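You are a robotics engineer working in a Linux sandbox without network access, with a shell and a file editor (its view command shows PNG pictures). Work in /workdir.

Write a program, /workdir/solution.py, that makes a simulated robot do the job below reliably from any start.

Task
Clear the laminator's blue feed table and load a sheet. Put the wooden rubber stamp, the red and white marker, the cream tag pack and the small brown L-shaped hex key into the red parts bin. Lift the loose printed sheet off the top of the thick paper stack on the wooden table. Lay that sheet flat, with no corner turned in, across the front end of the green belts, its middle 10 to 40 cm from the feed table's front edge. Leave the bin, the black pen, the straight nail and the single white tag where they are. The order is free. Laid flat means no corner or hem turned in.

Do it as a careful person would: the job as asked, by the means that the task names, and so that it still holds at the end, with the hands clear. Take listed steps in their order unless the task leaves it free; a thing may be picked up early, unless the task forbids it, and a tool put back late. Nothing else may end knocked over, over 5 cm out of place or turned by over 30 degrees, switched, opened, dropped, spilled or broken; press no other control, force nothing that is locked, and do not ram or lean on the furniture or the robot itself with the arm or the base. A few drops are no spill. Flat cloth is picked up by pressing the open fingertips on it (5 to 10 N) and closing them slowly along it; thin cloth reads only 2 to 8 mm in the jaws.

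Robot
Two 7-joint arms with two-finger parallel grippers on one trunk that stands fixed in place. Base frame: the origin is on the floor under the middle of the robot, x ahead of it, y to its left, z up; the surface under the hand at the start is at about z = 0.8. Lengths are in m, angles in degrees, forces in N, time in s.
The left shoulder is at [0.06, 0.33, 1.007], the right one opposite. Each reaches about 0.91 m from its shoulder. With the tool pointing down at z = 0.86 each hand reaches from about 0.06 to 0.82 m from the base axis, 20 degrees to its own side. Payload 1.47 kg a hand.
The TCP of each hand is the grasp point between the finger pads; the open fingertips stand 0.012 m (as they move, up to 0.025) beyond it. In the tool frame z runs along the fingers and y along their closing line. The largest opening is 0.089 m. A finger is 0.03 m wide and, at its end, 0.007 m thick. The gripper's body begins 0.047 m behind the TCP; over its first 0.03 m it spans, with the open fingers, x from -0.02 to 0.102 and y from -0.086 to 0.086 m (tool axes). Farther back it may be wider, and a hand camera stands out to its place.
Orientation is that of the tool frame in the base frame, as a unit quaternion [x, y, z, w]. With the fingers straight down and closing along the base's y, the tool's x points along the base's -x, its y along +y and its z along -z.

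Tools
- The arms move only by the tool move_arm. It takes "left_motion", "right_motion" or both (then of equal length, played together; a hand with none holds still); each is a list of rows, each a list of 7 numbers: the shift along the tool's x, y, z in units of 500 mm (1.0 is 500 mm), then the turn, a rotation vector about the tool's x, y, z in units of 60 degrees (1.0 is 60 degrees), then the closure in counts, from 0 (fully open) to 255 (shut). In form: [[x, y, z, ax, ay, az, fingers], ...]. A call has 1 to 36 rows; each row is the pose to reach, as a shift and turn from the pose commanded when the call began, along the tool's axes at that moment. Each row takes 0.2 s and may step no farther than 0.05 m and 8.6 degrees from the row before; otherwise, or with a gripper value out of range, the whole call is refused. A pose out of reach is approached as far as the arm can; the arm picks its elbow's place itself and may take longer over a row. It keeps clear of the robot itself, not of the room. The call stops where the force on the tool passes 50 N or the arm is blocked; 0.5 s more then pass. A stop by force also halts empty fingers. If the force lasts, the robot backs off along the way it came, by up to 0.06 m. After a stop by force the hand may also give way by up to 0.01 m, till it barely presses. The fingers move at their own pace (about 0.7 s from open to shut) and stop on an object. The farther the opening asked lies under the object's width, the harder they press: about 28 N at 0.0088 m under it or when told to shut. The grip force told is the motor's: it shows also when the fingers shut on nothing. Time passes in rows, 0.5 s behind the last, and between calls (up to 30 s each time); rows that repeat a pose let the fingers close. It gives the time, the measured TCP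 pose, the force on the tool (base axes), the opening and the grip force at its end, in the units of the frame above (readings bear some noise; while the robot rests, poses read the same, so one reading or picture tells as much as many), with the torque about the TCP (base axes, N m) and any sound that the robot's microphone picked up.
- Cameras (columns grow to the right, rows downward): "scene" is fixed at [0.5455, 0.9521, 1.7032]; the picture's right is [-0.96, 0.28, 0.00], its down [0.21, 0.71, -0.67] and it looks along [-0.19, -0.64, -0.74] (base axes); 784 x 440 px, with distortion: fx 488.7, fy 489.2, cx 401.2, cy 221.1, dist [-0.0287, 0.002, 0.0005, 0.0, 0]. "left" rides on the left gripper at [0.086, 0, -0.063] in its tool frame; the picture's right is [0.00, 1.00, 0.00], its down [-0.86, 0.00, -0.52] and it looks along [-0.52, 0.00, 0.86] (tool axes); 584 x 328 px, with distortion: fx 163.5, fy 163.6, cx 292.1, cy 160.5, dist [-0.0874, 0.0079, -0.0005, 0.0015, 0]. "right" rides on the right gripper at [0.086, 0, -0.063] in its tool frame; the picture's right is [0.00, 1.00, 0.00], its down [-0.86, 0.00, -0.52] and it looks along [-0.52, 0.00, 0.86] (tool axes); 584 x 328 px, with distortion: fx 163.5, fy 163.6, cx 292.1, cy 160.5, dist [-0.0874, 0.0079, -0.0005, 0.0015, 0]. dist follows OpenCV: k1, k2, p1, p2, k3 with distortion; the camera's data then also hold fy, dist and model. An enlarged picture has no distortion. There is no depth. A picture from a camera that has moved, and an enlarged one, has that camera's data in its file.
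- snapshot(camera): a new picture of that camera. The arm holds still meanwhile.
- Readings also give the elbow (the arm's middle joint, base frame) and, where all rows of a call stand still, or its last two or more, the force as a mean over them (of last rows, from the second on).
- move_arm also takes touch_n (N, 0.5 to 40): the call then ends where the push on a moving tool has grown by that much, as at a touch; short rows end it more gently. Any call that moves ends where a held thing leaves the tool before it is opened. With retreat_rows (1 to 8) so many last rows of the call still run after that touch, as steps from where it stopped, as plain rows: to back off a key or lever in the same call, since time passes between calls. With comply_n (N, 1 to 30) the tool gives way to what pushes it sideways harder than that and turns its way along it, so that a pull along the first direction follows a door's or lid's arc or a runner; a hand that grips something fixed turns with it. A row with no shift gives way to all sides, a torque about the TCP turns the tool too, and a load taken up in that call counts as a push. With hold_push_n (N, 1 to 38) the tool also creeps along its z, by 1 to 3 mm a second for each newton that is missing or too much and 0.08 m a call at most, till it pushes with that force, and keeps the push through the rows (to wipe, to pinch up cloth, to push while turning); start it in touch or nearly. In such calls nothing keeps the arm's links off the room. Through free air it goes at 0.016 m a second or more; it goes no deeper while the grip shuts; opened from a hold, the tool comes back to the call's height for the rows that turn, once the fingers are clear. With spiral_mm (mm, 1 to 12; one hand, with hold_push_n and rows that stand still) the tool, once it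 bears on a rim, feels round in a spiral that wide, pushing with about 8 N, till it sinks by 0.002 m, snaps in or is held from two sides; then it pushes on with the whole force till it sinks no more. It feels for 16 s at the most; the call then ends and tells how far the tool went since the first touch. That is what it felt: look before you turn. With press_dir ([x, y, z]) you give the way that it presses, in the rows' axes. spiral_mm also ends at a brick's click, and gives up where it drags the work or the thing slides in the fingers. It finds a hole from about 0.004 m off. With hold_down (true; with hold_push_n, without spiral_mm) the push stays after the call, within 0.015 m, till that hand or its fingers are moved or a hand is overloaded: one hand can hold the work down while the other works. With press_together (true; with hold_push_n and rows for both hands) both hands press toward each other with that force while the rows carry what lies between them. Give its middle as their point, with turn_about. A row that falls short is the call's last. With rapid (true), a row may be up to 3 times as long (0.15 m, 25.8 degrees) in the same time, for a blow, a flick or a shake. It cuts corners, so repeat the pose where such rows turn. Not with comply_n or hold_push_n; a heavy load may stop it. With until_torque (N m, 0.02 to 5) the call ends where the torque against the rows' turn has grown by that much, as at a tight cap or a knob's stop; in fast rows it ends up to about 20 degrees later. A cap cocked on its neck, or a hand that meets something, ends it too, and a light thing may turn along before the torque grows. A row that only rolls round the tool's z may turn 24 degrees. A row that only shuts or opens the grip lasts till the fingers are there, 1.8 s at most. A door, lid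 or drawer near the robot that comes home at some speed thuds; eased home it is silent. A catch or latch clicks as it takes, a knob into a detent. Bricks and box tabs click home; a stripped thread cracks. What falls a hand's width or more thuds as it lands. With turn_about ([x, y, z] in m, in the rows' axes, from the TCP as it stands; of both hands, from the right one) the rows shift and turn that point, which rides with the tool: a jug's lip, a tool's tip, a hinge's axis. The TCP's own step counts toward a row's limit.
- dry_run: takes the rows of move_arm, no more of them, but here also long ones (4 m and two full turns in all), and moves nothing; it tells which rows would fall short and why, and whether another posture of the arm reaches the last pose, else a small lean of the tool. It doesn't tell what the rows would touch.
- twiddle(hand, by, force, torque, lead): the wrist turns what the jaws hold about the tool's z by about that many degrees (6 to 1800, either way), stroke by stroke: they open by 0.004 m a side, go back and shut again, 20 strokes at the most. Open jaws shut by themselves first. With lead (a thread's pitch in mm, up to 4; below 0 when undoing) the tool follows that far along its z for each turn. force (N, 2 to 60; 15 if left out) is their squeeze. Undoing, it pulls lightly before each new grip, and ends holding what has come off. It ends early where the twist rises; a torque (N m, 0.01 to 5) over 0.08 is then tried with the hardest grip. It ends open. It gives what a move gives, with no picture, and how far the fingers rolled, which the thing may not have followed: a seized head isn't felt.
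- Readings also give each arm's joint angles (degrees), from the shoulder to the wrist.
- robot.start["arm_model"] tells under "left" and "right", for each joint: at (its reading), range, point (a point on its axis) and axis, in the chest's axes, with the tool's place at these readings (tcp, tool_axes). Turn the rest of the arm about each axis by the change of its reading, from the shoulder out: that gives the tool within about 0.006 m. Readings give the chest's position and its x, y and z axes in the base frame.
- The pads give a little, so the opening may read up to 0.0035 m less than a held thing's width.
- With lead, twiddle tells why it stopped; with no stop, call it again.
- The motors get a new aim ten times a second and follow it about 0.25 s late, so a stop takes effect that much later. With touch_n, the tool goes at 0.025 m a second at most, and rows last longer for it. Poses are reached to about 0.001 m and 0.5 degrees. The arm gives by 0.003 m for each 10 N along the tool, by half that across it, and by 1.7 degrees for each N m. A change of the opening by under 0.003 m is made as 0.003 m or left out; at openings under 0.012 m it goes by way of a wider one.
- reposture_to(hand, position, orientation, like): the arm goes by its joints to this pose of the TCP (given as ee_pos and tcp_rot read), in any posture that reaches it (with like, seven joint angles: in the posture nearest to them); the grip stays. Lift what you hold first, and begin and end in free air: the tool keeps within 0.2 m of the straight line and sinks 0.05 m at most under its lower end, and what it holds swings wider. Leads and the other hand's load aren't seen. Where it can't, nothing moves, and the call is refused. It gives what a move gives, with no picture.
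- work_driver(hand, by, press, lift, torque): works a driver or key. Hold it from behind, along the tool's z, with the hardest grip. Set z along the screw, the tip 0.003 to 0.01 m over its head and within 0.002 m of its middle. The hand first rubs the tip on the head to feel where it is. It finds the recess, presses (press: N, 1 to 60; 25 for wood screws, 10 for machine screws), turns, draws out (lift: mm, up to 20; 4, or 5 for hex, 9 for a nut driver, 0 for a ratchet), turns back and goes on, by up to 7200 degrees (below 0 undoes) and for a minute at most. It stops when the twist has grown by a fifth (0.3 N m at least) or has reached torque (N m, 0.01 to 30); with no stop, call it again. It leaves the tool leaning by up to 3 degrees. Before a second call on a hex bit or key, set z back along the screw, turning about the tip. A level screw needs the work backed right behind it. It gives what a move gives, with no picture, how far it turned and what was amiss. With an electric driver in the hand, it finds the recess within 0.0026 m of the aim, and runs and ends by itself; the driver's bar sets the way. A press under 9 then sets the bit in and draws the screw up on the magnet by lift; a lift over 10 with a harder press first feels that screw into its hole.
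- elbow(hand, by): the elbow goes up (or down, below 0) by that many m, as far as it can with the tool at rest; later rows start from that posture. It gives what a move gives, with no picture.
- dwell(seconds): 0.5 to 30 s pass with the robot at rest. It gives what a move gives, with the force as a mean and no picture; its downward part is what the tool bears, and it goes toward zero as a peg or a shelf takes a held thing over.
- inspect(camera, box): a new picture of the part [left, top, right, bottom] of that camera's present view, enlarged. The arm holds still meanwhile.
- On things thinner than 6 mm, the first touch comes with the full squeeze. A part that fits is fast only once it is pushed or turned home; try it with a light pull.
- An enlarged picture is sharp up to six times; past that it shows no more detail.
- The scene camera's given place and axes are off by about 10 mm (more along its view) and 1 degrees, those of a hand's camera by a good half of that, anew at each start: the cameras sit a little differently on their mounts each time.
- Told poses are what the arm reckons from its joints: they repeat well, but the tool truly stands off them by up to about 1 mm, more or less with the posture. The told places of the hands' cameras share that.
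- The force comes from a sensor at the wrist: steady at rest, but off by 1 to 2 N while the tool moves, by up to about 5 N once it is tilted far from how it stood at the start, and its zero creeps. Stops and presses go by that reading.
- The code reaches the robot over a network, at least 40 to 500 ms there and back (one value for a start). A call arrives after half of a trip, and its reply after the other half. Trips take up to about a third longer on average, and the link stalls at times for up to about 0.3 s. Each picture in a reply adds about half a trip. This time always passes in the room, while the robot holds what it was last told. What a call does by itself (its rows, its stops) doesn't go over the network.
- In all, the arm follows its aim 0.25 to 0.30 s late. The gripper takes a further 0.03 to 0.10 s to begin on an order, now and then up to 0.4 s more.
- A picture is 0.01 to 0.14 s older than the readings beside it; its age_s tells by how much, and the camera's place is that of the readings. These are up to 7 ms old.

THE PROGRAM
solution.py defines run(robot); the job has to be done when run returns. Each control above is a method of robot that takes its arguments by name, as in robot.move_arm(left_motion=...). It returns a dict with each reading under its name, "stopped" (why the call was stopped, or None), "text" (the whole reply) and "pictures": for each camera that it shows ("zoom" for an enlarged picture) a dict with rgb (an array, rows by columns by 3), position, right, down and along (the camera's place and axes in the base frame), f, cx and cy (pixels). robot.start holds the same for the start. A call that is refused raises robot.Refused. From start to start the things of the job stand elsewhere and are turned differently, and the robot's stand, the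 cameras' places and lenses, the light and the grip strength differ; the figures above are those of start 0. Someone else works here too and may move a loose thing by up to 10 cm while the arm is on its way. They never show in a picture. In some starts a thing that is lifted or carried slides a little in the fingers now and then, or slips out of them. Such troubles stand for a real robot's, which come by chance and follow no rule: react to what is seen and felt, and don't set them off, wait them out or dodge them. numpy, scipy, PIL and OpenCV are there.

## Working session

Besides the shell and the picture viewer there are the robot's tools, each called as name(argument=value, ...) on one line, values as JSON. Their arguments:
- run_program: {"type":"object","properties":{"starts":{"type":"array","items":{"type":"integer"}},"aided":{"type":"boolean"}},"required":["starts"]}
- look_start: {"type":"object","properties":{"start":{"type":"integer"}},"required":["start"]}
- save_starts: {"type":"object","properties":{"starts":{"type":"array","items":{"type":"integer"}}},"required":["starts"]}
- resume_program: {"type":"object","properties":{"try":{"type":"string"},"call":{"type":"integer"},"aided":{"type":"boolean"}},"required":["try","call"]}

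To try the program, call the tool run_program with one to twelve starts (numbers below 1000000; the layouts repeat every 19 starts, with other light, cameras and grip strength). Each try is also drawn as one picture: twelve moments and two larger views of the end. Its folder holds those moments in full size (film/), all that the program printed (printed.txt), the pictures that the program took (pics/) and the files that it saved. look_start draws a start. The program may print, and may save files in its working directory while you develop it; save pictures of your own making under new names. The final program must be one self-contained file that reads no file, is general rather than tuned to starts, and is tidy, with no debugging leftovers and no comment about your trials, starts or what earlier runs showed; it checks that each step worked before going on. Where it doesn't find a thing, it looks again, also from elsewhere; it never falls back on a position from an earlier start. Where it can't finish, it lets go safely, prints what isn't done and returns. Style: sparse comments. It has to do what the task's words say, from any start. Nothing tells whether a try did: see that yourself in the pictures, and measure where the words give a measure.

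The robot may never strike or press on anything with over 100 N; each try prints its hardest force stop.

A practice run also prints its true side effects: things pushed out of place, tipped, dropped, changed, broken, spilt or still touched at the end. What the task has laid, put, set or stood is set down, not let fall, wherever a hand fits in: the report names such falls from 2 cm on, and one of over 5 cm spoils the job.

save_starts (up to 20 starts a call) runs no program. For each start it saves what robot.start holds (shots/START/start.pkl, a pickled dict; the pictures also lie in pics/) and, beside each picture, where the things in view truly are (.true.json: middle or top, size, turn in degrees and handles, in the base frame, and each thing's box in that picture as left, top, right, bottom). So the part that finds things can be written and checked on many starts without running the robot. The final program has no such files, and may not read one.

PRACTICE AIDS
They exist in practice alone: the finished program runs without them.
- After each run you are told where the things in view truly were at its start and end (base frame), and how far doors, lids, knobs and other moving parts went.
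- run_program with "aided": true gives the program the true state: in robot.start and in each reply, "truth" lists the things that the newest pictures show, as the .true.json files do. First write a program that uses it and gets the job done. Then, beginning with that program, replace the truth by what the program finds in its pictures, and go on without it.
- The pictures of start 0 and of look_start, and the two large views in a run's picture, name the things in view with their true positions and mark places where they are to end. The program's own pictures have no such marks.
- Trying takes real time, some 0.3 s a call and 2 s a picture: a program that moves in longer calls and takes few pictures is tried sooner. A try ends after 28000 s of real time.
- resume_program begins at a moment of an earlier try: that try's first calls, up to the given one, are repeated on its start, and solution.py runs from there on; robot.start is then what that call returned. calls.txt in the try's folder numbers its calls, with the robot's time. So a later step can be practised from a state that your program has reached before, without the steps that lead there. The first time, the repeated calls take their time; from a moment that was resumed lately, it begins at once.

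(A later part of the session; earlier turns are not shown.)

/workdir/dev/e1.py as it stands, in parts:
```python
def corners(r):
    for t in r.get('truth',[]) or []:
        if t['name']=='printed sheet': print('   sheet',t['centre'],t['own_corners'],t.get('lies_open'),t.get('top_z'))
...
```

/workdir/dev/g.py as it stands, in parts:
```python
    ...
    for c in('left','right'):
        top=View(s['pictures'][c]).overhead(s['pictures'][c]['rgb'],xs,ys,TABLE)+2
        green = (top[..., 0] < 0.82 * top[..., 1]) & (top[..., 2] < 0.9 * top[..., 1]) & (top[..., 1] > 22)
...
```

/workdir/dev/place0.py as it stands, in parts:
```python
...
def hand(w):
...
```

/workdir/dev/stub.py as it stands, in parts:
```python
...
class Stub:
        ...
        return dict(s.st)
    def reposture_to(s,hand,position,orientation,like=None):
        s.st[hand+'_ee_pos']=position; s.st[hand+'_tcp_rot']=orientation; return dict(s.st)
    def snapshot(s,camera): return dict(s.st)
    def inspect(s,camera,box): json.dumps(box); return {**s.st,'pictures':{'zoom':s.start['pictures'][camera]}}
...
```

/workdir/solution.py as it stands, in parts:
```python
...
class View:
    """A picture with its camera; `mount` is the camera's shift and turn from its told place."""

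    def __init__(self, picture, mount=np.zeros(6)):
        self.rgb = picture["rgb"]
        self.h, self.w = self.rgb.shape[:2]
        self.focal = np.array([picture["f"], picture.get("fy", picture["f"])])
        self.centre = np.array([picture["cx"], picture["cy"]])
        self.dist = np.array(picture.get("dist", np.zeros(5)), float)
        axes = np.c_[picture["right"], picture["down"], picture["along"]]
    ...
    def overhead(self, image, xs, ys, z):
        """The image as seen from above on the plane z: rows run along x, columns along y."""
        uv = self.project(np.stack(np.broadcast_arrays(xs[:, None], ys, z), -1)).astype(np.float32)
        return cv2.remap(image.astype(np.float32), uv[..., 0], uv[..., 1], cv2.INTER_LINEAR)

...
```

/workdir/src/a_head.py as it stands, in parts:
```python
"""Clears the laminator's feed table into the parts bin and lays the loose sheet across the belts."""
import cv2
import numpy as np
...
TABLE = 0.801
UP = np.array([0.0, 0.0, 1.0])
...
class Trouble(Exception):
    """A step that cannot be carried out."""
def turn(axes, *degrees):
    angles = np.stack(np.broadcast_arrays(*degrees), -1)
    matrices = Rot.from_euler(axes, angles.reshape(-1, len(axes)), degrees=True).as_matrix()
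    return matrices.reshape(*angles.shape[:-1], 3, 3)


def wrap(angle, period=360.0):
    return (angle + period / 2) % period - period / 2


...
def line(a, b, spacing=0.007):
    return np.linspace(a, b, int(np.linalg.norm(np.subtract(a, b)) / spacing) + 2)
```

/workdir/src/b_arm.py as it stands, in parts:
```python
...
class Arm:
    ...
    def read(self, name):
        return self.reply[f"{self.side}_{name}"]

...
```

View /workdir/m.png

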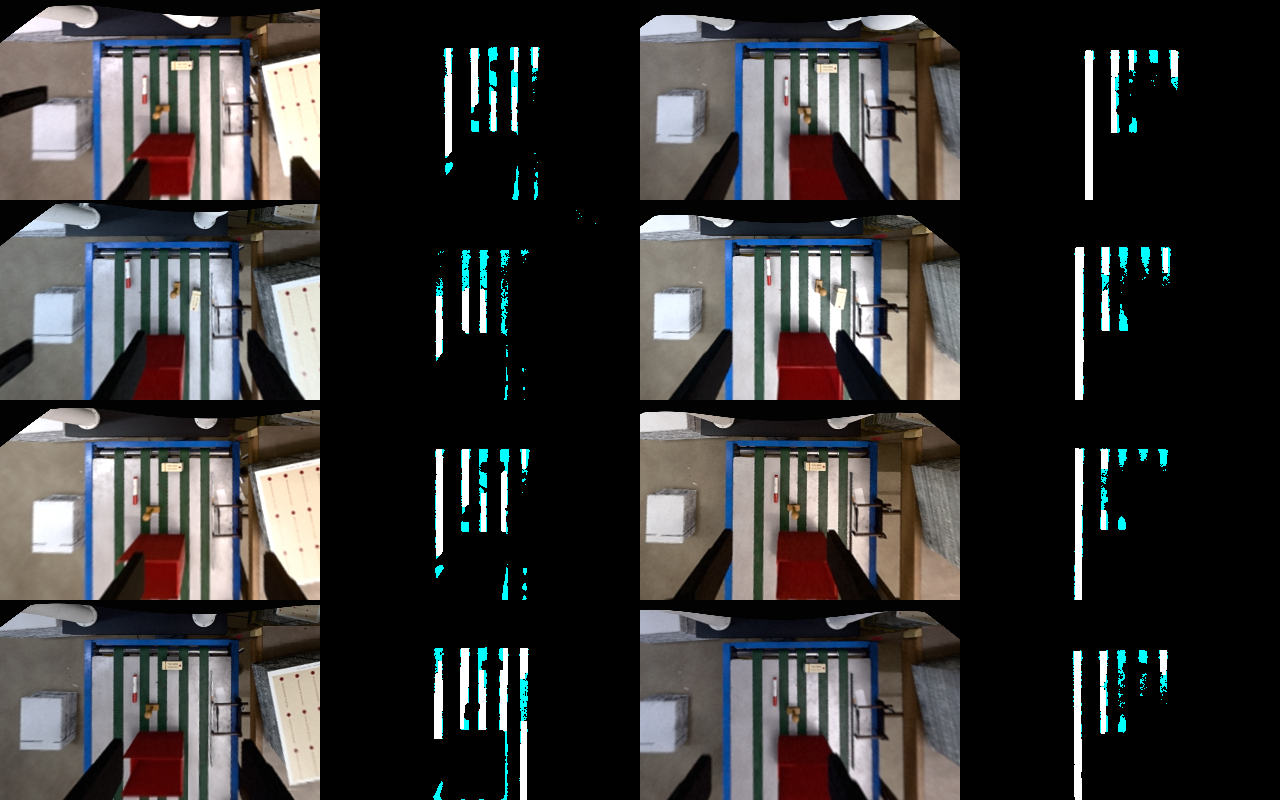

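```bash
cd /workdir; cat > src/c_view.py <<'EOF'
# ---------------------------------------------------------------- shapes

def block(x, y, z):
    return np.array([(a, b, c) for a in x for b in y for c in z], float)


def rod(start, end, radius):
    angle = np.linspace(0, 2 * np.pi, 12, endpoint=False)[:, None]
    axis = np.subtract(end, start) / np.linalg.norm(np.subtract(end, start))
    ring = radius * (np.cos(angle) * np.array([0, 1, 0]) + np.sin(angle) * np.cross(axis, [0, 1, 0]))
    return np.vstack([ring + start, ring + end])


def ball(centre, radius):
    k = np.arange(80) + 0.5
    z, angle = 1 - k / 40, 2.39996 * k
    return centre + radius * np.c_[np.sqrt(1 - z * z) * np.cos(angle), np.sqrt(1 - z * z) * np.sin(angle), z]


def placed(points, pose):
    """Points of a thing at pose (x, y, z, turn)."""
    return points @ turn("Z", pose[3]).T + pose[:3]


def path(*corners, spacing=0.008):
    return np.vstack([line(a, b, spacing)[:-1] for a, b in zip(corners, corners[1:])] + [corners[-1]])


def fingertip(width):
    """How far the fingertips stand beyond the TCP at an opening."""
    return np.sqrt(0.055 ** 2 - (width / 2 - 0.009) ** 2) - 0.03


def hand_parts(width):
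    """Points on the hand's edges in tool axes: both pads, both linkages, the body, then what lies out of view."""
    y, z = width / 2, fingertip(width)
    swing = np.arcsin((y - 0.009) / 0.055) + 0.485
    knee = np.array([0.009, 0.035 + 0.056 * np.sin(swing), 0.056 * np.cos(swing) - 0.091])
    root = (0.016, y + 0.014, z - 0.04)
    pad = path((0.016, y, z - 0.02), (0.016, y, z), (0.016, y + 0.007, z), (0.016, y + 0.013, z - 0.009), root)
    link = path((0.016, y, z - 0.04), root, knee + [0.003, -0.004, 0.005], knee, (0.009, 0.045, -0.075))
    body = path((0.024, 0.0, -0.047), (0.022, 0.048, -0.048), (0.028, 0.049, -0.08), spacing=0.012)
    rest = np.vstack([path((0.03, 0.049, -0.095), (0.036, 0.04, -0.15), (0.035, 0.035, -0.3), spacing=0.02) * [s, 1, 1]
                      for s in (1, -1)]
                     + [path((-0.03, 0.02, -0.08), (-0.058, 0.02, -0.08), (-0.058, 0.02, -0.12), spacing=0.012),
                        path((0.035, 0.006, -0.108), (0.075, 0.014, -0.072), (0.097, 0.014, -0.058), (0.11, 0.014, -0.08))])

    def mirrored(points, axis):
        return np.vstack([points, points * (1 - 2 * np.eye(3)[axis])])

    fingers = [mirrored(part, 0) * [1, side, 1] for part in (pad, link) for side in (1, -1)]
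    return fingers + [mirrored(mirrored(body, 0), 1), mirrored(rest, 1)]


# ---------------------------------------------------------------- pictures

class View:
    """A picture with its camera; `mount` is the camera's shift and turn from its told place."""

    def __init__(self, picture, mount=np.zeros(6)):
        self.rgb = picture["rgb"]
        self.h, self.w = self.rgb.shape[:2]
        self.focal = np.array([picture["f"], picture.get("fy", picture["f"])])
        self.centre = np.array([picture["cx"], picture["cy"]])
        self.dist = np.array(picture.get("dist", np.zeros(5)), float)
        axes = np.c_[picture["right"], picture["down"], picture["along"]]
        self.told = np.array(picture["position"], float), Rot.from_matrix(axes).as_matrix()
        self.hand = []
        self.correct(mount)

    def correct(self, mount):
        p, R = self.told
        self.p, self.R = p + R @ mount[:3], R @ Rot.from_rotvec(mount[3:6]).as_matrix()

    def project(self, points):
        d = (np.asarray(points, float) - self.p) @ self.R
        depth = np.maximum(d[..., 2], 1e-3)
        x, y = (d[..., 0] / depth).clip(-9, 9), (d[..., 1] / depth).clip(-9, 9)
        k1, k2, p1, p2, _ = self.dist
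        r2 = x * x + y * y
        gain = np.maximum(1 + k1 * r2 + k2 * r2 * r2, 0.6)
        u = x * gain + 2 * p1 * x * y + p2 * (r2 + 2 * x * x)
        v = y * gain + 2 * p2 * x * y + p1 * (r2 + 2 * y * y)
        return (np.stack([u, v], -1) * self.focal + self.centre).clip(-9000, 9000)

    def rays(self, pixels):
        flat = ((np.asarray(pixels, float) - self.centre) / self.focal).reshape(-1, 1, 2)
        flat = cv2.undistortPointsIter(flat, np.eye(3), self.dist, None, None, (3, 30, 1e-8)).reshape(-1, 2)
        return np.c_[flat, np.ones(len(flat))]

    def on_plane(self, pixels, z):
        d = self.rays(pixels) @ self.R.T
        return self.p + d * (z - self.p[2]) / np.minimum(d[:, 2:], -1e-3)

    def overhead(self, image, xs, ys, z):
        """The image as seen from above on the plane z: rows run along x, columns along y."""
        uv = self.project(np.stack(np.broadcast_arrays(xs[:, None], ys, z), -1)).astype(np.float32)
        return cv2.remap(image.astype(np.float32), uv[..., 0], uv[..., 1], cv2.INTER_LINEAR)

    def box(self, points):
        uv = self.project(points)
        size = np.array([self.w - 1, self.h - 1])
        low = uv.min(0).clip(0, size - 20)
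        return np.r_[low, uv.max(0).clip(low + 20, size)].tolist()

    def outline(self, pieces):
        """Mask of convex pieces, as (window of the picture, mask within it)."""
        if self.dist.any():
            pieces = [np.linspace(p[:, None], p, 7).reshape(-1, 3) if len(p) <= 8 else p for p in pieces]
        polygons = [self.project(piece) for piece in pieces]
        every, size = np.vstack(polygons), [self.w - 1, self.h - 1]
        low, high = np.floor(every.min(0)).clip(0, size).astype(int), np.ceil(every.max(0)).clip(0, size).astype(int) + 1
        mask = np.zeros((high - low)[::-1], np.uint8)
        for polygon in polygons:
            cv2.fillConvexPoly(mask, cv2.convexHull(np.round((polygon - low) * 16).astype(np.int32)), 1, cv2.LINE_8, 4)
        return np.s_[low[1]:high[1], low[0]:high[0]], mask.astype(bool)

    def cover(self, pieces, margin):
        """Mask of convex pieces, grown by an angle in radians."""
        mask = np.zeros((self.h, self.w), np.uint8)
        if len(pieces):
            window, part = self.outline(pieces)
            mask[window] = part
        return cv2.dilate(mask, np.ones((2 * int(margin * self.focal[0] + 1) + 1,) * 2, np.uint8)).astype(bool)


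class Eye:
    """The camera on a hand."""

    def __init__(self, arm):
        self.arm, self.mount, self.white = arm, np.zeros(6), np.ones(3, np.float32)
        self.lens = View(arm.robot.start["pictures"][arm.side])
        p, R = self.lens.told
        self.seat = arm.R.T @ (p - arm.p), arm.R.T @ R

    def look(self, points=None):
        """The whole view, or an enlarged part that holds the points."""
        arm = self.arm
        if points is None:
            picture = arm.robot.snapshot(camera=arm.side)["pictures"][arm.side]
        else:
            self.lens.told = arm.p + arm.R @ self.seat[0], arm.R @ self.seat[1]
            self.lens.correct(self.mount)
            picture = arm.robot.inspect(camera=arm.side, box=self.lens.box(points))["pictures"]["zoom"]
        view = View(picture, self.mount)
        view.hand = [part @ arm.R.T + arm.p for part in hand_parts(arm.read("opening"))[:5]]
        return view


EOF
cat > src/d_see.py <<'EOF'
def colours(view, white):
    """Stores with a view its colour classes, given the colour of the bare table top."""
    rgb = cv2.GaussianBlur(view.rgb.astype(np.float32), (0, 0), 0.8) / white + 2
    R, G, B = np.moveaxis(rgb, -1, 0)
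    r, b = R / G, B / G
    level = np.percentile(G, 90)
    red = ((r > 1.6) & (b > 0.7) | (r > 2.4)) & (R > 26)
    view.balanced, view.hidden = rgb, view.cover(view.hand, 0.02)
    view.classes = {
        "red": red,
        "wood": (r > 1.13) & (b < 0.73) & (R > 30) & ~red,
        "cream": (r > 0.95) & (r < 1.17) & (b > 0.7) & (b < 0.925) & (G > 0.5 * level),
        "white": (r > 0.88) & (r < 1.25) & (b > 0.925) & (b < 1.2) & (G > 0.4 * level),
    }
    view.votes = {name: np.where(view.hidden, 0, np.where(shown, 1, -1)).astype(np.int8)
                  for name, shown in view.classes.items()}
    return view


def blobs(mask, least):
    """Pixel lists (column, row) of a mask's patches, the largest first."""
    count, labels, stats, _ = cv2.connectedComponentsWithStats(mask.astype(np.uint8), connectivity=4)
    order = [i for i in np.argsort(-stats[:, 4]) if i and stats[i, 4] >= least]
    return [np.argwhere(labels == i)[:, ::-1] for i in order[:6]]


# ---------------------------------------------------------------- feed table and camera mount

def blue(top):
    return (top[..., 2] > 1.7 * top[..., 0]) & (top[..., 2] > 1.2 * top[..., 1]) & (top[..., 2] > 40)


def rough_table(view):
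    """Front edge (x) and middle (y) of the feed table from the front bar of its blue frame, or None."""
    xs, ys = np.arange(0.0, 0.7, 0.005), np.arange(-0.8, 1.0, 0.005)
    bars = blobs(ndi.binary_opening(blue(view.overhead(view.rgb, xs, ys, TABLE)), np.ones((2, 25))), 250)
    if not bars:
        return None
    y, x = ys[bars[0][:, 0]], xs[bars[0][:, 1]]
    return (np.percentile(x, 10), (y.min() + y.max()) / 2) if 0.7 < np.ptp(y) < 0.9 else None


def front_edge(views, front, middle):
    xs, ys = front + np.arange(-0.08, 0.08, 0.001), middle + np.arange(-0.15, 0.15, 0.005)
    bars = [blue(view.overhead(view.rgb, xs, ys, TABLE)) for view in views]
    edges = np.concatenate([xs[bar.argmax(0)][bar.sum(0) > 12] for bar in bars])
    return np.median(edges) if len(edges) else front


def table_white(views, front, middle):
    xs, ys = front + np.arange(0.1, 0.45, 0.004), middle + np.arange(-0.3, 0.25, 0.004)
    top = np.concatenate([view.overhead(view.rgb, xs, ys, TABLE).reshape(-1, 3) for view in views])
    top = top[(top.max(1) < 245) & (top.min(1) > 0.7 * top.max(1)) & (top.min(1) > 20)]
    top = top[top[:, 1] > 0.6 * np.percentile(top[:, 1], 80)]
    return np.median(top / top[:, 1:2], 0).astype(np.float32)


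def belt_points(view, white, front, middle):
    """Rays (camera axes) to points on the belts' centre lines, and the points' y."""
    xs, ys = front + np.arange(0.12, 0.7, 0.008), middle + np.arange(-0.33, 0.33, 0.001)
    shown = view.rgb / white * ~view.cover(view.hand, 0.06)[..., None]
    top = ndi.gaussian_filter1d(view.overhead(shown, xs, ys, TABLE), 1.2, axis=1)
    belts = (top[..., 0] < 0.96 * top[..., 1]) & (top[..., 0] < 0.6 * ndi.grey_closing(top[..., 0], (1, 65)))
    points = []
    for x, row, belt in zip(xs, top, belts):
        for span, in ndi.find_objects(ndi.label(belt)[0]):
            if not 36 < span.stop - span.start < 58 or span.start < 16 or span.stop > len(ys) - 17:
                continue
            dark, edges = np.median(row[span, 0]), []
            for end, way in ((span.start, -1), (span.stop - 1, 1)):
                index = end + way * np.arange(-6, 15)
                bare, light = row[index[-4:]].mean(0), row[index, 0]
                half = (bare[0] + dark) / 2
                k = np.argmax(light > half)
                if k and bare.min() > 0.86 * bare.max() and bare[0] > 1.7 * dark:
                    edges.append(index[k - 1] + way * (half - light[k - 1]) / (light[k] - light[k - 1]))
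            if len(edges) == 2:
                points.append([x, ys[0] + 0.001 * np.mean(edges), TABLE])
    points = np.reshape(points, (-1, 3))
    return (points - view.p) @ view.R, points[:, 1]


def calibrate(views, white, front, middle):
    """The camera mount that makes the belts straight and the same in all views, and the belts' middle."""
    rays, ys = zip(*[belt_points(view, white, front, middle) for view in views])
    order = np.sort(np.concatenate(ys))
    counts = np.searchsorted(order, order + 0.012) - np.searchsorted(order, order - 0.012)
    lines = []
    for y in order[np.argsort(-counts)][:np.count_nonzero(counts > 20)]:
        if all(abs(y - other) > 0.06 for other in lines):
            lines.append(y)
    if len(lines) < 3:
        raise Trouble("the belts are not clear enough to check the camera against")
    nearest = [np.abs(y[:, None] - lines).argmin(1) for y in ys]

    def misfit(a):
        errors = [a[:3] / 0.006, a[3:6] / 0.01, a[6:7] / 0.05]
        for view, d, k in zip(views, rays, nearest):
            view.correct(a[:6])
            d = d @ view.R.T
            points = view.p + d * (TABLE - view.p[2]) / d[:, 2:]
            noise = 0.0005 + 0.5 * np.linalg.norm(points - view.p, axis=1) / view.focal[0]
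            errors.append((points[:, 1] - a[7:][k] - a[6] * (points[:, 0] - front - 0.3)) / noise)
        return np.concatenate(errors)

    a = least_squares(misfit, np.r_[np.zeros(7), lines], loss="soft_l1", f_scale=0.5, x_scale=0.001).x
    misfit(a)
    return a[:6], (a[7:].min() + a[7:].max()) / 2 + 0.006 if 0.4 < np.ptp(a[7:]) < 0.46 else middle


# ---------------------------------------------------------------- things

@dataclass(eq=False)
class Shape:
    """A thing in one way of lying; its x runs along it and its z starts at its foot."""
    name: str
    parts: dict                     # convex pieces by colour
    bulk: list                      # boxes that hold it, as (x range, y range, top)
    anchor: tuple = (0, 0, 0)       # middle of the main patch of its first colour
    grip: tuple = (0, 0)            # width between the jaws, and height of the gripped place
    along: tuple = (0, 0)           # stretch of its x where it may be gripped
    pitch: tuple = (-12, 35)
    round: bool = False

    def boxes(self, pose):
        return [placed(block(x, y, (0, top)), pose) for x, y, top in self.bulk]


def bin_shell():
    def slab(x, y, top):
        points = block(x, y, (0.0, top))
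        points[:, :2] *= np.where(points[:, 2:] > 0, [0.94 + 0.06 * top / 0.126, 1], [0.94, 0.96])
        return points
    w, d = 0.075, 0.117
    sides = [slab((s * w, s * (w - t)), y, 0.126) for s in (-1, 1) for t, y in ((0.003, (-d, d)), (0.011, (-d, -0.114)))]
    return sides + [slab((-w, w), (0.114, d), 0.126), slab((-w, w), (-d, d), 0.06)]


STAMP_PARTS = [block((-0.031, 0.031), (-0.0155, 0.0155), (0.002, 0.02)), rod((0, 0, 0.02), (0, 0, 0.05), 0.007),
               ball(np.array([0, 0, 0.062]), 0.0157)]
BIN = Shape("bin", {"red": bin_shell()}, [((-0.075, 0.075), (-0.118, 0.118), 0.126)], (0, 0, 0.08))
STAMP = Shape("stamp", {"wood": STAMP_PARTS},
              [((-0.031, 0.031), (-0.016, 0.016), 0.021), ((-0.015, 0.015), (-0.015, 0.015), 0.078)],
              (0, 0, 0.033), (0.031, 0.062), round=True)
PACK = Shape("tag pack", {"cream": [block((-0.046, 0.046), (-0.0195, 0.0195), (0.036,))]},
             [((-0.046, 0.046), (-0.02, 0.02), 0.036)], (0, 0, 0.036), (0.039, 0.025), (-0.018, 0.018))
MARKER = Shape("marker", {"red": [rod((0.02, 0, 0.009), (0.067, 0, 0.009), 0.009),
                                  rod((-0.068, 0, 0.009), (-0.06, 0, 0.009), 0.0085)],
                          "white": [rod((-0.057, 0, 0.009), (0.017, 0, 0.009), 0.008)]},
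               [((-0.068, 0.068), (-0.01, 0.01), 0.018)], (0.044, 0, 0.009), (0.017, 0.009), (-0.025, 0.002), (-12, 30))
KEY = Shape("hex key", {}, [((-0.03, 0.029), (-0.012, 0.012), 0.003)], grip=(0.003, 0.002), along=(0.001, 0.01), pitch=(0, 0))


def agreement(views, shape, pose):
    """Sum of the votes under a shape's outline, and the mean vote of each piece that is in view."""
    pieces = [(colour, placed(piece, pose)) for colour, group in shape.parts.items() for piece in group]
    total = 0.0
    for view in views:
        for colour in shape.parts:
            window, mask = view.outline([piece for own, piece in pieces if own == colour])
            total += int(view.votes[colour][window][mask].sum()) * (0.2 if colour == "white" else 1.0)
    return total


def likeness(views, shape, pose):
    """Mean vote under the worst-fitting piece of a shape; -1 if most of it is out of view."""
    means, seen = [], []
    for colour, pieces in shape.parts.items():
        for piece in pieces:
            parts = [view.outline([placed(piece, pose)]) for view in views]
            votes = np.concatenate([view.votes[colour][window][mask] for view, (window, mask) in zip(views, parts)])
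            seen.append(np.count_nonzero(votes) > 25)
            means += [votes.sum() / np.count_nonzero(votes)] if seen[-1] else []
    return min(means) if np.mean(seen) > 0.6 else -1.0


def refine(views, shape, pose, reach=0.008, free_height=False):
    """Climbs to the pose of best agreement."""
    pose = np.array(pose, float)
    spin = np.degrees(1 / max(np.abs(np.vstack(pieces)[:, :2]).max() for pieces in shape.parts.values()))
    best = agreement(views, shape, pose)
    while reach > 0.0003:
        along, across = turn("Z", pose[3])[:, :2].T
        moves = [(*along, 0), (*across, 0), (0, 0, 0, spin), (*across * 0.6, spin), (*across * 0.6, -spin)]
        if free_height:
            sight = (views[0].p - pose[:3]) / np.linalg.norm(views[0].p - pose[:3])
            moves += [(*UP, 0), (*sight, 0)]
        before = best
        for move in np.array(moves) * reach:
            for trial in (pose + move, pose - move):
                score = agreement(views, shape, trial)
                if score > best:
                    best, pose = score, trial
                    break
        if best == before:
            reach /= 2
    return pose, best


def find_shape(views, shape, allowed, height=TABLE):
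    """Best pose of a shape whose middle passes the test `allowed`, and its agreement; or None."""
    spots, found = [], []
    for view in views:
        for pixels in blobs(ndi.binary_closing(view.votes[next(iter(shape.parts))] > 0, iterations=2), 80):
            spot = view.on_plane(pixels[::1 + len(pixels) // 300], height + shape.anchor[2]).mean(0)
            poses = [np.r_[spot - turn("Z", a) @ shape.anchor, a] for a in np.arange(-180.0, 180, 12)]
            poses = [pose for pose in poses if allowed(pose)]
            if not poses or any(np.linalg.norm(spot - other) < 0.008 for other in spots):
                continue
            spots.append(spot)
            scores = np.array([agreement(views, shape, pose) for pose in poses])
            peaks = np.flatnonzero((scores >= np.roll(scores, 1)) & (scores >= np.roll(scores, -1)) & (scores > 0))
            found += [refine(views, shape, poses[k]) for k in peaks[np.argsort(-scores[peaks])][:3]]
    good = [(pose, score) for pose, score in found if allowed(pose) and likeness(views, shape, pose) > 0.15]
    return max(good, key=lambda item: item[1], default=None)


def key_trace(view, xs, ys, height, others):
    """Overhead map (0 to 1) of thin lines that are browner or darker than both their sides."""
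    top = np.log(view.overhead(view.balanced, xs, ys, height + 0.002) + 4)
    disc = cv2.getStructuringElement(cv2.MORPH_ELLIPSE, (9, 9))
    tint = cv2.GaussianBlur(top[..., 0] - top[..., 1], (0, 0), 0.7)
    brown = cv2.morphologyEx(tint, cv2.MORPH_TOPHAT, disc) / 0.35
    dark = cv2.morphologyEx(top[..., 0], cv2.MORPH_BLACKHAT, disc) / 0.4 * (tint > -0.05)
    free = view.overhead(~view.cover(others, 0.002) & ~view.hidden, xs, ys, height + 0.002) > 0.99
    return ((np.maximum(brown, dark) - 0.15) / 0.85).clip(0, 1) * ndi.binary_erosion(free, iterations=2)


def find_key(views, area, others, allowed, height=TABLE):
    """Pose of the hex key (middle of its long leg, x toward the free end) and how well it fits; or None."""
    xs, ys = np.arange(area[0], area[2], 0.001), np.arange(area[1], area[3], 0.001)
    trace = np.max([key_trace(view, xs, ys, height, others) for view in views], 0)
    long = np.c_[np.linspace(-22, 24, 13), np.zeros(13)]
    short = np.c_[np.full(4, -27.0), np.linspace(6, 17, 4)]
    beside = np.vstack([long[2::2] + [0, 6], long[::2] - [0, 6], short[1:] + [6, 0], short - [6, 0],
                        [[35, 0], [40, 0], [-35, 0], [-27, -8], [-27, 27]]])
    pattern = np.vstack([long, short, beside])

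    def score(values):
        legs = values[..., :13].mean(-1), values[..., 13:17].mean(-1)
        return 0.5 * np.minimum(*legs) + 0.35 * legs[0] + 0.15 * legs[1] - values[..., 17:].mean(-1)

    def offsets(angle, side):
        return (pattern * [1, side]) @ turn("Z", angle)[:2, :2].T

    spots = np.argwhere(trace > 0.3)
    spots = spots[allowed(spots * 0.001 + [xs[0], ys[0]])]
    if not len(spots):
        return None
    padded, best = np.pad(trace, 45), []
    for side in (1, -1):
        for angle in np.arange(-180.0, 180, 4):
            index = spots[:, None] + np.round(offsets(angle, side)).astype(int) + 45
            scores = score(padded[index[..., 0], index[..., 1]])
            best.append((scores.max(), *spots[scores.argmax()], angle, side))
    quality, *start, side = max(best)
    if quality < 0.3:
        return None
    smooth = cv2.GaussianBlur(trace, (0, 0), 1.0)
    a = minimize(lambda a: -score(ndi.map_coordinates(smooth, (offsets(a[2], side) + a[:2]).T, order=1)), start,
                 method="Nelder-Mead", options={"initial_simplex": start + np.vstack([np.zeros(3), 2 * np.eye(3)])}).x
    find_key.trace = trace  #dbg
    return np.array([xs[0] + 0.001 * a[0], ys[0] + 0.001 * a[1], height, a[2]]), quality


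EOF
sed -i 's/^import cv2$/from dataclasses import dataclass\n\nimport cv2/' src/a_head.py
cat > dev/ld.py <<'EOF'
exec(''.join(open(f'/workdir/src/{n}.py').read() for n in('a_head','c_view','d_see')))
import pickle,glob,time,json
from PIL import Image
np.set_printoptions(precision=1,suppress=True,linewidth=220)
def load(i):
    D=pickle.load(open(f'/workdir/runs/006_start{i}/D.pkl','rb')); T=D.pop('truth'); x0,y0,_=T['feed belts']['top']; xf=x0-0.25
    V={k:View(d[0]) for k,d in D.items()}
    for k,d in D.items(): V[k].hand=[q@d[2].T+d[1] for q in hand_parts(d[3])[:5]]
    white=table_white([V['A'],V['B']],xf,y0)
    m,mid=calibrate([V[k] for k in('A','B','C','D','Az0','Az1','Bz0','Cz0','S1')],white,xf,y0)
    for v in V.values(): v.correct(m); colours(v,white)
    return V,T,xf,y0,white,m,mid
def tpose(T,n): return np.r_[T[n]['centre'][:2],TABLE,T[n]['yaw']]
def draw(v,shape,pose,img=None,k=3,col=(255,255,0)):
    if img is None: img=cv2.resize(v.rgb,None,fx=k,fy=k,interpolation=cv2.INTER_CUBIC)
    for ps in shape.parts.values():
        for p in ps:
            uv=(v.project(placed(p,pose))+0.5)*k-0.5
            cv2.polylines(img,[cv2.convexHull(np.round(uv).astype(np.int32))],True,col,1)
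    return img
def classimg(v):
    c=v.classes; o=np.zeros((v.h,v.w,3),np.uint8)+60
    for n,col in dict(white=(220,220,220),cream=(255,240,150),wood=(170,110,40),red=(255,0,0)).items(): o[c[n]]=col
    o[v.hidden]=o[v.hidden]//2+np.array([0,0,100],np.uint8)
    return o
def save(ims,cols,f='/workdir/m.png'):
    ims=[np.dstack([i]*3) if i.ndim==2 else i for i in ims]
    h=max(i.shape[0] for i in ims); w=max(i.shape[1] for i in ims)
    M=np.zeros((h*((len(ims)+cols-1)//cols),w*cols,3),np.uint8)
    for k,i in enumerate(ims): M[k//cols*h:k//cols*h+i.shape[0],k%cols*w:k%cols*w+i.shape[1]]=i
    Image.fromarray(M).save(f)
EOF
cat > dev/t1.py <<'EOF'
exec(open('/workdir/dev/ld.py').read())
for i in range(19):
    s=pickle.load(open(f'/workdir/shots/{i}/start.pkl','rb')); T={t['name']:t for t in json.load(open(f'/workdir/shots/{i}/pics/000_left.true.json'))['things']}
    o=[rough_table(View(s['pictures'][c])) for c in('left','right')]
    print(*[None if r is None else np.round((np.array(r)-T['feed belts']['top'][:2]+[0.25,0])*1000) for r in o],end=' | ')
print()
ims=[]
for i in (0,1,2,5,8,13,14,16):
    t0=time.time()
    V,T,xf,y0,white,m,mid=load(i)
    print(i,'mount',m*1000,'mid %.1f front %.1f'%((mid-y0)*1000,(front_edge([V['A'],V['B']],xf,y0)-xf)*1000),'t %.1f'%(time.time()-t0))
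    def err(p,n,per=360): return None if p is None else np.r_[(p[:2]-T[n]['centre'][:2])*1000,wrap(p[3]-T[n]['yaw'],per)]
    bp=find_shape([V['Cz0'],V['A']],BIN,lambda p:True)[0]
    tiles=[V[k] for k in('Az0','Az1','Bz0')]
    for v in tiles: v.votes['red'][v.cover(BIN.boxes(bp),0.005)]=0
    ok=lambda p: (p[...,0]>xf+0.07)&(p[...,1]<y0+0.245)&(p[...,1]>y0-0.35)
    P={}
    out=['bin',err(bp,'parts bin'),'%.2f'%likeness([V['Cz0']],BIN,bp)]
    for sh,n,per in((STAMP,'rubber stamp',180),(PACK,'outsize tag pack',180),(MARKER,'marker pen',360)):
        r=find_shape(tiles,sh,ok); P[sh]=r and r[0]; out+=[sh.name,err(P[sh],n,per),r and '%.2f'%likeness(tiles,sh,P[sh])]
    P[BIN]=bp
    k=find_key(tiles,(xf+0.05,y0-0.35,xf+0.5,y0+0.26),[b for sh,p in P.items() if p is not None for b in sh.boxes(p)],ok)
    print('   ',*out,'key',k and err(k[0],'hex key'),k and '%.2f'%k[1],'t %.1f'%(time.time()-t0))
    ims.append((find_key.trace*255).astype(np.uint8)[:,::1])
save(ims[:6],3)
save([classimg(V['A']),classimg(V['Az1']),V['A'].rgb,V['Az1'].rgb],2,'/workdir/m2.png')
EOF
python3 dev/t1.py
```

```text
[  5. -10.] [5. 5.] | [  5. -17.] [ 0. -7.] | [  5. -10.] [ 0. -5.] | [  5. -12.] [ 20. -17.] | [-5.  3.] [  5. -10.] | [10. -5.] [ 20. -22.] | [ 10. -15.] [5. 0.] | [10. -2.] [ 0. -7.] | [ 10. -22.] [  0. -12.] | [ 5. -5.] [  5. -17.] | [  0. -15.] [  5. -17.] | [  0. -10.] [ 0. -2.] | [10. -2.] [-5.  0.] | [-5. -2.] [ 0. -5.] | [  5. -10.] None | [0. 0.] [ 10. -12.] | [  5. -10.] [ 20. -10.] | [20. -5.] [5. 0.] | [15. -2.] [15. -7.] | 
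0 mount [ 2.5 -0.9 -0.7 -2.1  1.6  1. ] mid -0.3 front 2.0 t 0.3
    bin [-0.1 -2.5  0. ] 0.73 stamp [-0.7  0.9  3.2] 0.76 tag pack [-0.2  0.8 -1. ] 0.89 marker [-1.3  0.8 -0.8] 0.36 key [  9.4  -3.6 -33.4] 0.99 t 2.0
1 mount [11.6  1.   2.5  1.7 -2.2  8.9] mid -0.7 front 3.0 t 0.2
    bin [ 1.1 -2.6  0. ] 0.72 stamp [ 2.7  1.6 -1.2] 0.76 tag pack [-1.1  0.4  0.2] 0.85 marker None None key [ -1.8  -8.2 -30.8] 0.80 t 1.9
2 mount [-0.3 -4.2  3.  -2.3  5.5  2.9] mid -0.3 front 1.0 t 0.2
    bin [-1.5 -3.8 -0.2] 0.74 stamp [-0.5 -0.9  5.8] 0.74 tag pack [-1.3  2.   1.2] 0.86 marker [-2.2  1.  -0.9] 0.21 key [-222.  260.  -13.] 0.93 t 2.1
5 mount [ -4.1  -4.9 -14.7 -21.9   8.2   8.3] mid 1.1 front 2.0 t 0.2
    bin [-0.9 -1.8  0. ] 0.74 stamp [1.3 0.9 1.4] 0.76 tag pack [ 1.7  1.4 -0.7] 0.84 marker None None key [ -0.5   9.7 -31.9] 1.00 t 2.2
8 mount [ 7.5 -3.7  1.8  5.3  8.6  1.2] mid -0.1 front 2.0 t 0.2
    bin [-0.8 -1.2  0. ] 0.81 stamp [-0.2  0.2 -5.1] 0.77 tag pack [ 3.7  1.3 -0.2] 0.84 marker [-0.7  1.   0. ] 0.43 key [ -8.7   2.3 -32.3] 0.98 t 1.7
13 mount [-0.3  5.7  6.6 -0.1 -1.2 -3. ] mid -0.0 front 1.0 t 0.2
    bin [-1.7 -2.9  0.5] 0.59 stamp [ 0.6 -1.8 -0.5] 0.81 tag pack [-0.5  0.7  0.1] 0.87 marker [-1.   0.9 -0.4] 0.60 key [ -2.6   8.8 -31.9] 0.98 t 2.0
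14 mount [ 4.9 -2.9  8.2  0.6  1.3  7.5] mid 0.2 front 1.0 t 0.2
    bin [-0.4 -1.2  0. ] 0.86 stamp [-0.4  0.7  5.1] 0.51 tag pack [-0.6  1.2  0.1] 0.85 marker [-0.5  0.9 -0.6] 0.46 key [-165.3  -45.1 -178.4] 0.93 t 2.0
16 mount [-0.9 -1.3  4.  -2.1 -1.4 11.4] mid 0.0 front 0.0 t 0.2
    bin [-0.7 -1.6  0.5] 0.73 stamp [ 0.   0.3 -3.2] 0.77 tag pack [2.8 0.5 2.7] 0.91 marker [-1.   0.6 -0.4] 0.27 key [ -9.5   0.5 -31.4] 0.94 t 2.0
```

View /workdir/m.png

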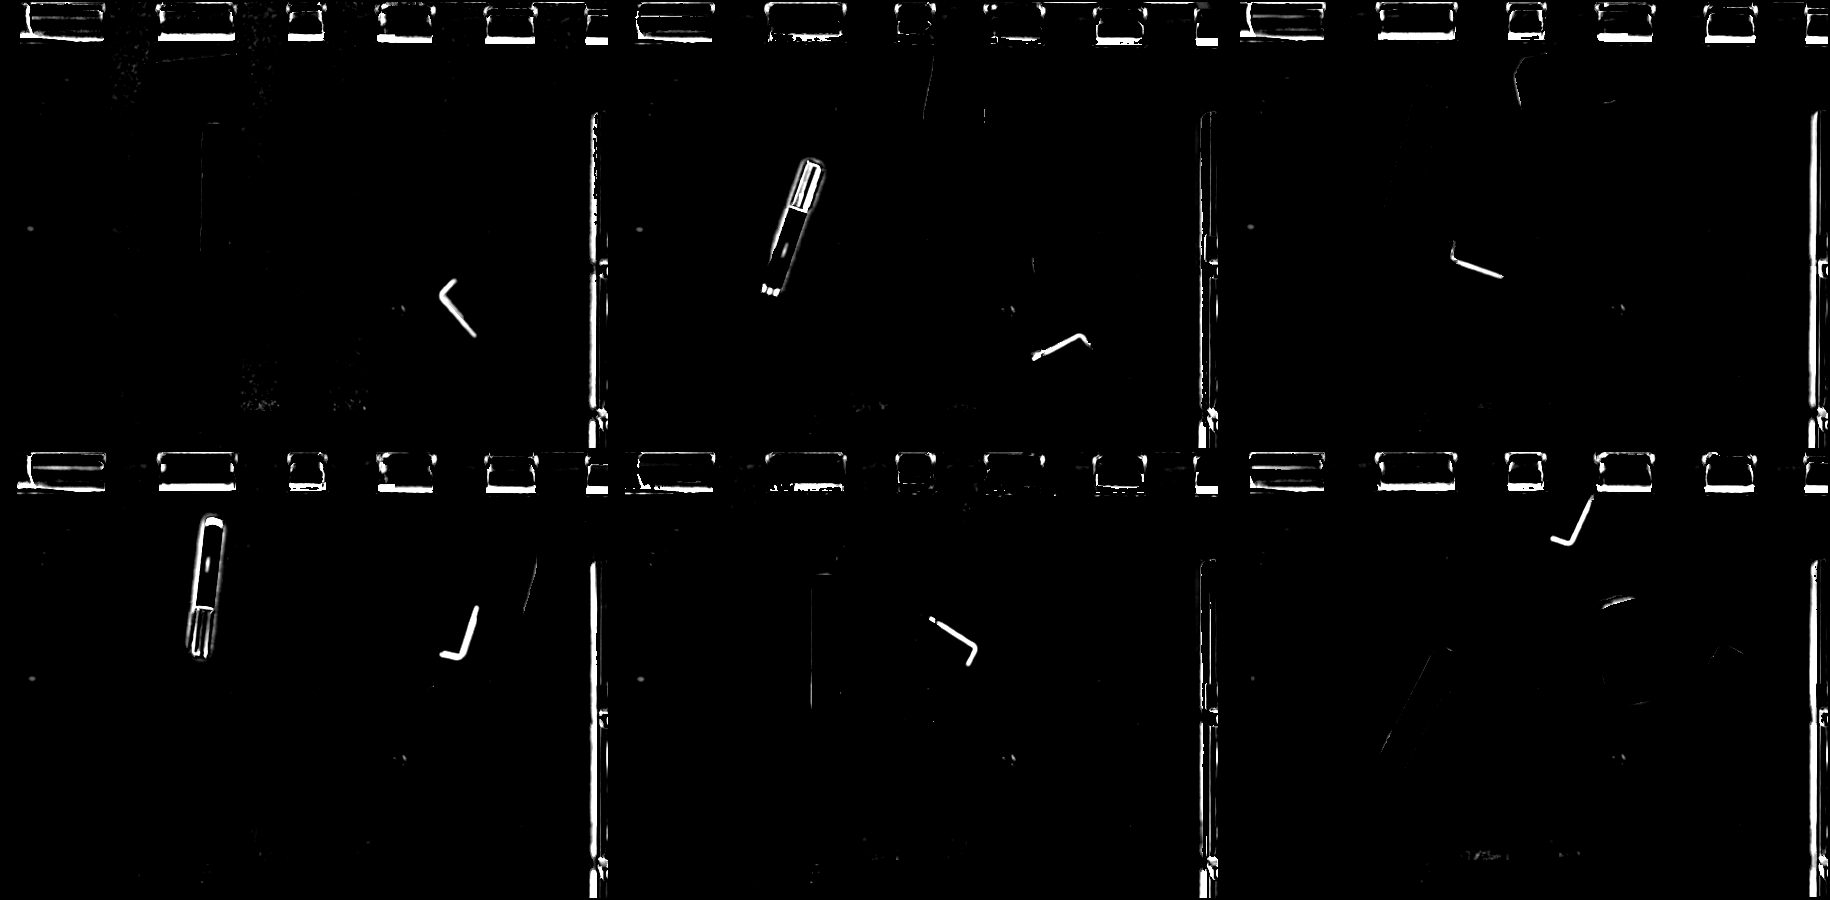

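View /workdir/m2.png

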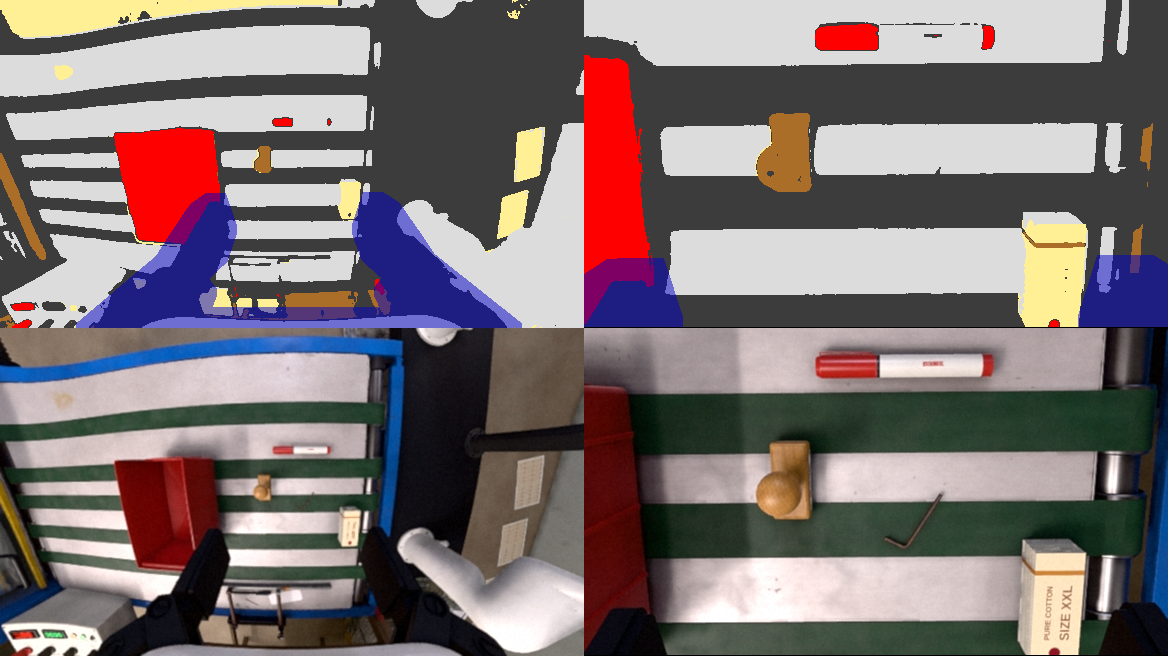

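```bash
cd /workdir; cat > dev/g.py <<'EOF'
exec(open('/workdir/dev/ld.py').read())
L=[load(i) for i in (0,1,2,5,8,13,14,16)]
def shell(a):
    w,yb,yf,yw,tw,top,post=a
    def slab(x,y,t):
        p=block(x,y,(0.0,t)); p[:,:2]*=np.where(p[:,2:]>0,[0.94+0.06*t/0.126,1],[0.94,0.96]); return p
    return [slab((s*w,s*(w-t)),y,top) for s in(-1,1) for t,y in((0.003,(yf,yb)),(post,(yf,yf+0.003)))]+[slab((-w,w),(yb-0.003,yb),top),slab((-w,w),(yw,yb-0.003),tw)]
a=np.array([0.075,0.117,-0.117,-0.117,0.06,0.126,0.011])
def f(a):
    sh=Shape('b',{'red':shell(a)},[])
    return sum(agreement([V[k] for k in('Cz0','Az1','Bz0')]+[V[k] for k in 'ABCD']*2,sh,tpose(T,'parts bin')) for V,T,*_ in L)
best=f(a); print(best)
for st in(0.002,0.001,0.0005):
  for it in range(3):
    for k in range(7):
        for s in(-1,1):
            b=a.copy(); b[k]+=s*st; c=f(b)
            if c>best: a,best=b,c
print(a*1000,best)
for V,T,*_ in L:
    sh=Shape('b',{'red':shell(a)},[]); p=tpose(T,'parts bin')
    print([(refine([V[k] for k in ks],sh,p+[0.005,0.005,0,2])[0]-p)*[1000,1000,1000,1] for ks in(['Cz0'],['C'],['Cz0','A','B'])])
for V,T,*_ in L:
    v=V['Az0']; p=tpose(T,'marker pen'); w,m=v.outline([placed(MARKER.parts['white'][0],p)]); c=np.median(v.balanced[w][m],0); print(c,c/c[1]*100,np.percentile(v.balanced[...,1],90))
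EOF
python3 dev/g.py
```

```text
1231652.0
[  75.   115.  -117.5 -118.5   66.   125.    11. ] 1247430.0
[array([ 0.6, -0.5,  0. , -0.2]), array([ 0.1, -0.7,  0. , -0.4]), array([ 0.6, -0.5,  0. , -0.2])]
[array([ 1.9, -0.2,  0. , -0.2]), array([ 1.9, -0.4,  0. , -0.2]), array([ 1.9, -0.3,  0. , -0.2])]
[array([-1.1, -1.6,  0. , -0.2]), array([-1.2, -1.3,  0. ,  0.1]), array([-1.1, -1.7,  0. , -0.2])]
[array([-0.4,  0.5,  0. , -0.2]), array([-0.9,  1. ,  0. ,  0.1]), array([-0.4,  0.5,  0. , -0.2])]
[array([-0.4,  0.4,  0. ,  0.1]), array([-0.4,  0.7,  0. ,  0.1]), array([-0.4,  0.4,  0. ,  0.1])]
[array([-1.4,  0.2,  0. ,  0.1]), array([-0.9,  0.2,  0. ,  0.3]), array([-1.4,  0.2,  0. ,  0.1])]
[array([ 0.1,  1.1,  0. , -0.2]), array([0.1, 0.7, 0. , 0.1]), array([ 0.1,  1.1,  0. , -0.2])]
[array([-0.4,  0.5,  0. ,  0.3]), array([-0.9,  1.2,  0. ,  0.5]), array([-0.4,  0.5,  0. ,  0.3])]
[168.1 171.5 166.8] [ 98.  100.   97.2] 149.8146
[185.5 187.5 182.5] [ 98.9 100.   97.4] 157.25945
[187.5 191.3 185.5] [ 98. 100.  97.] 170.74152
[140.1 143.  139.3] [ 98.  100.   97.4] 129.97856
[158.9 161.5 157.6] [ 98.4 100.   97.6] 138.62306
[216.7 221.  215.8] [ 98.  100.   97.6] 178.90945
[216.8 220.6 216.9] [ 98.3 100.   98.4] 186.50206
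[203.5 206.9 200.8] [ 98.3 100.   97.1] 176.92833
```

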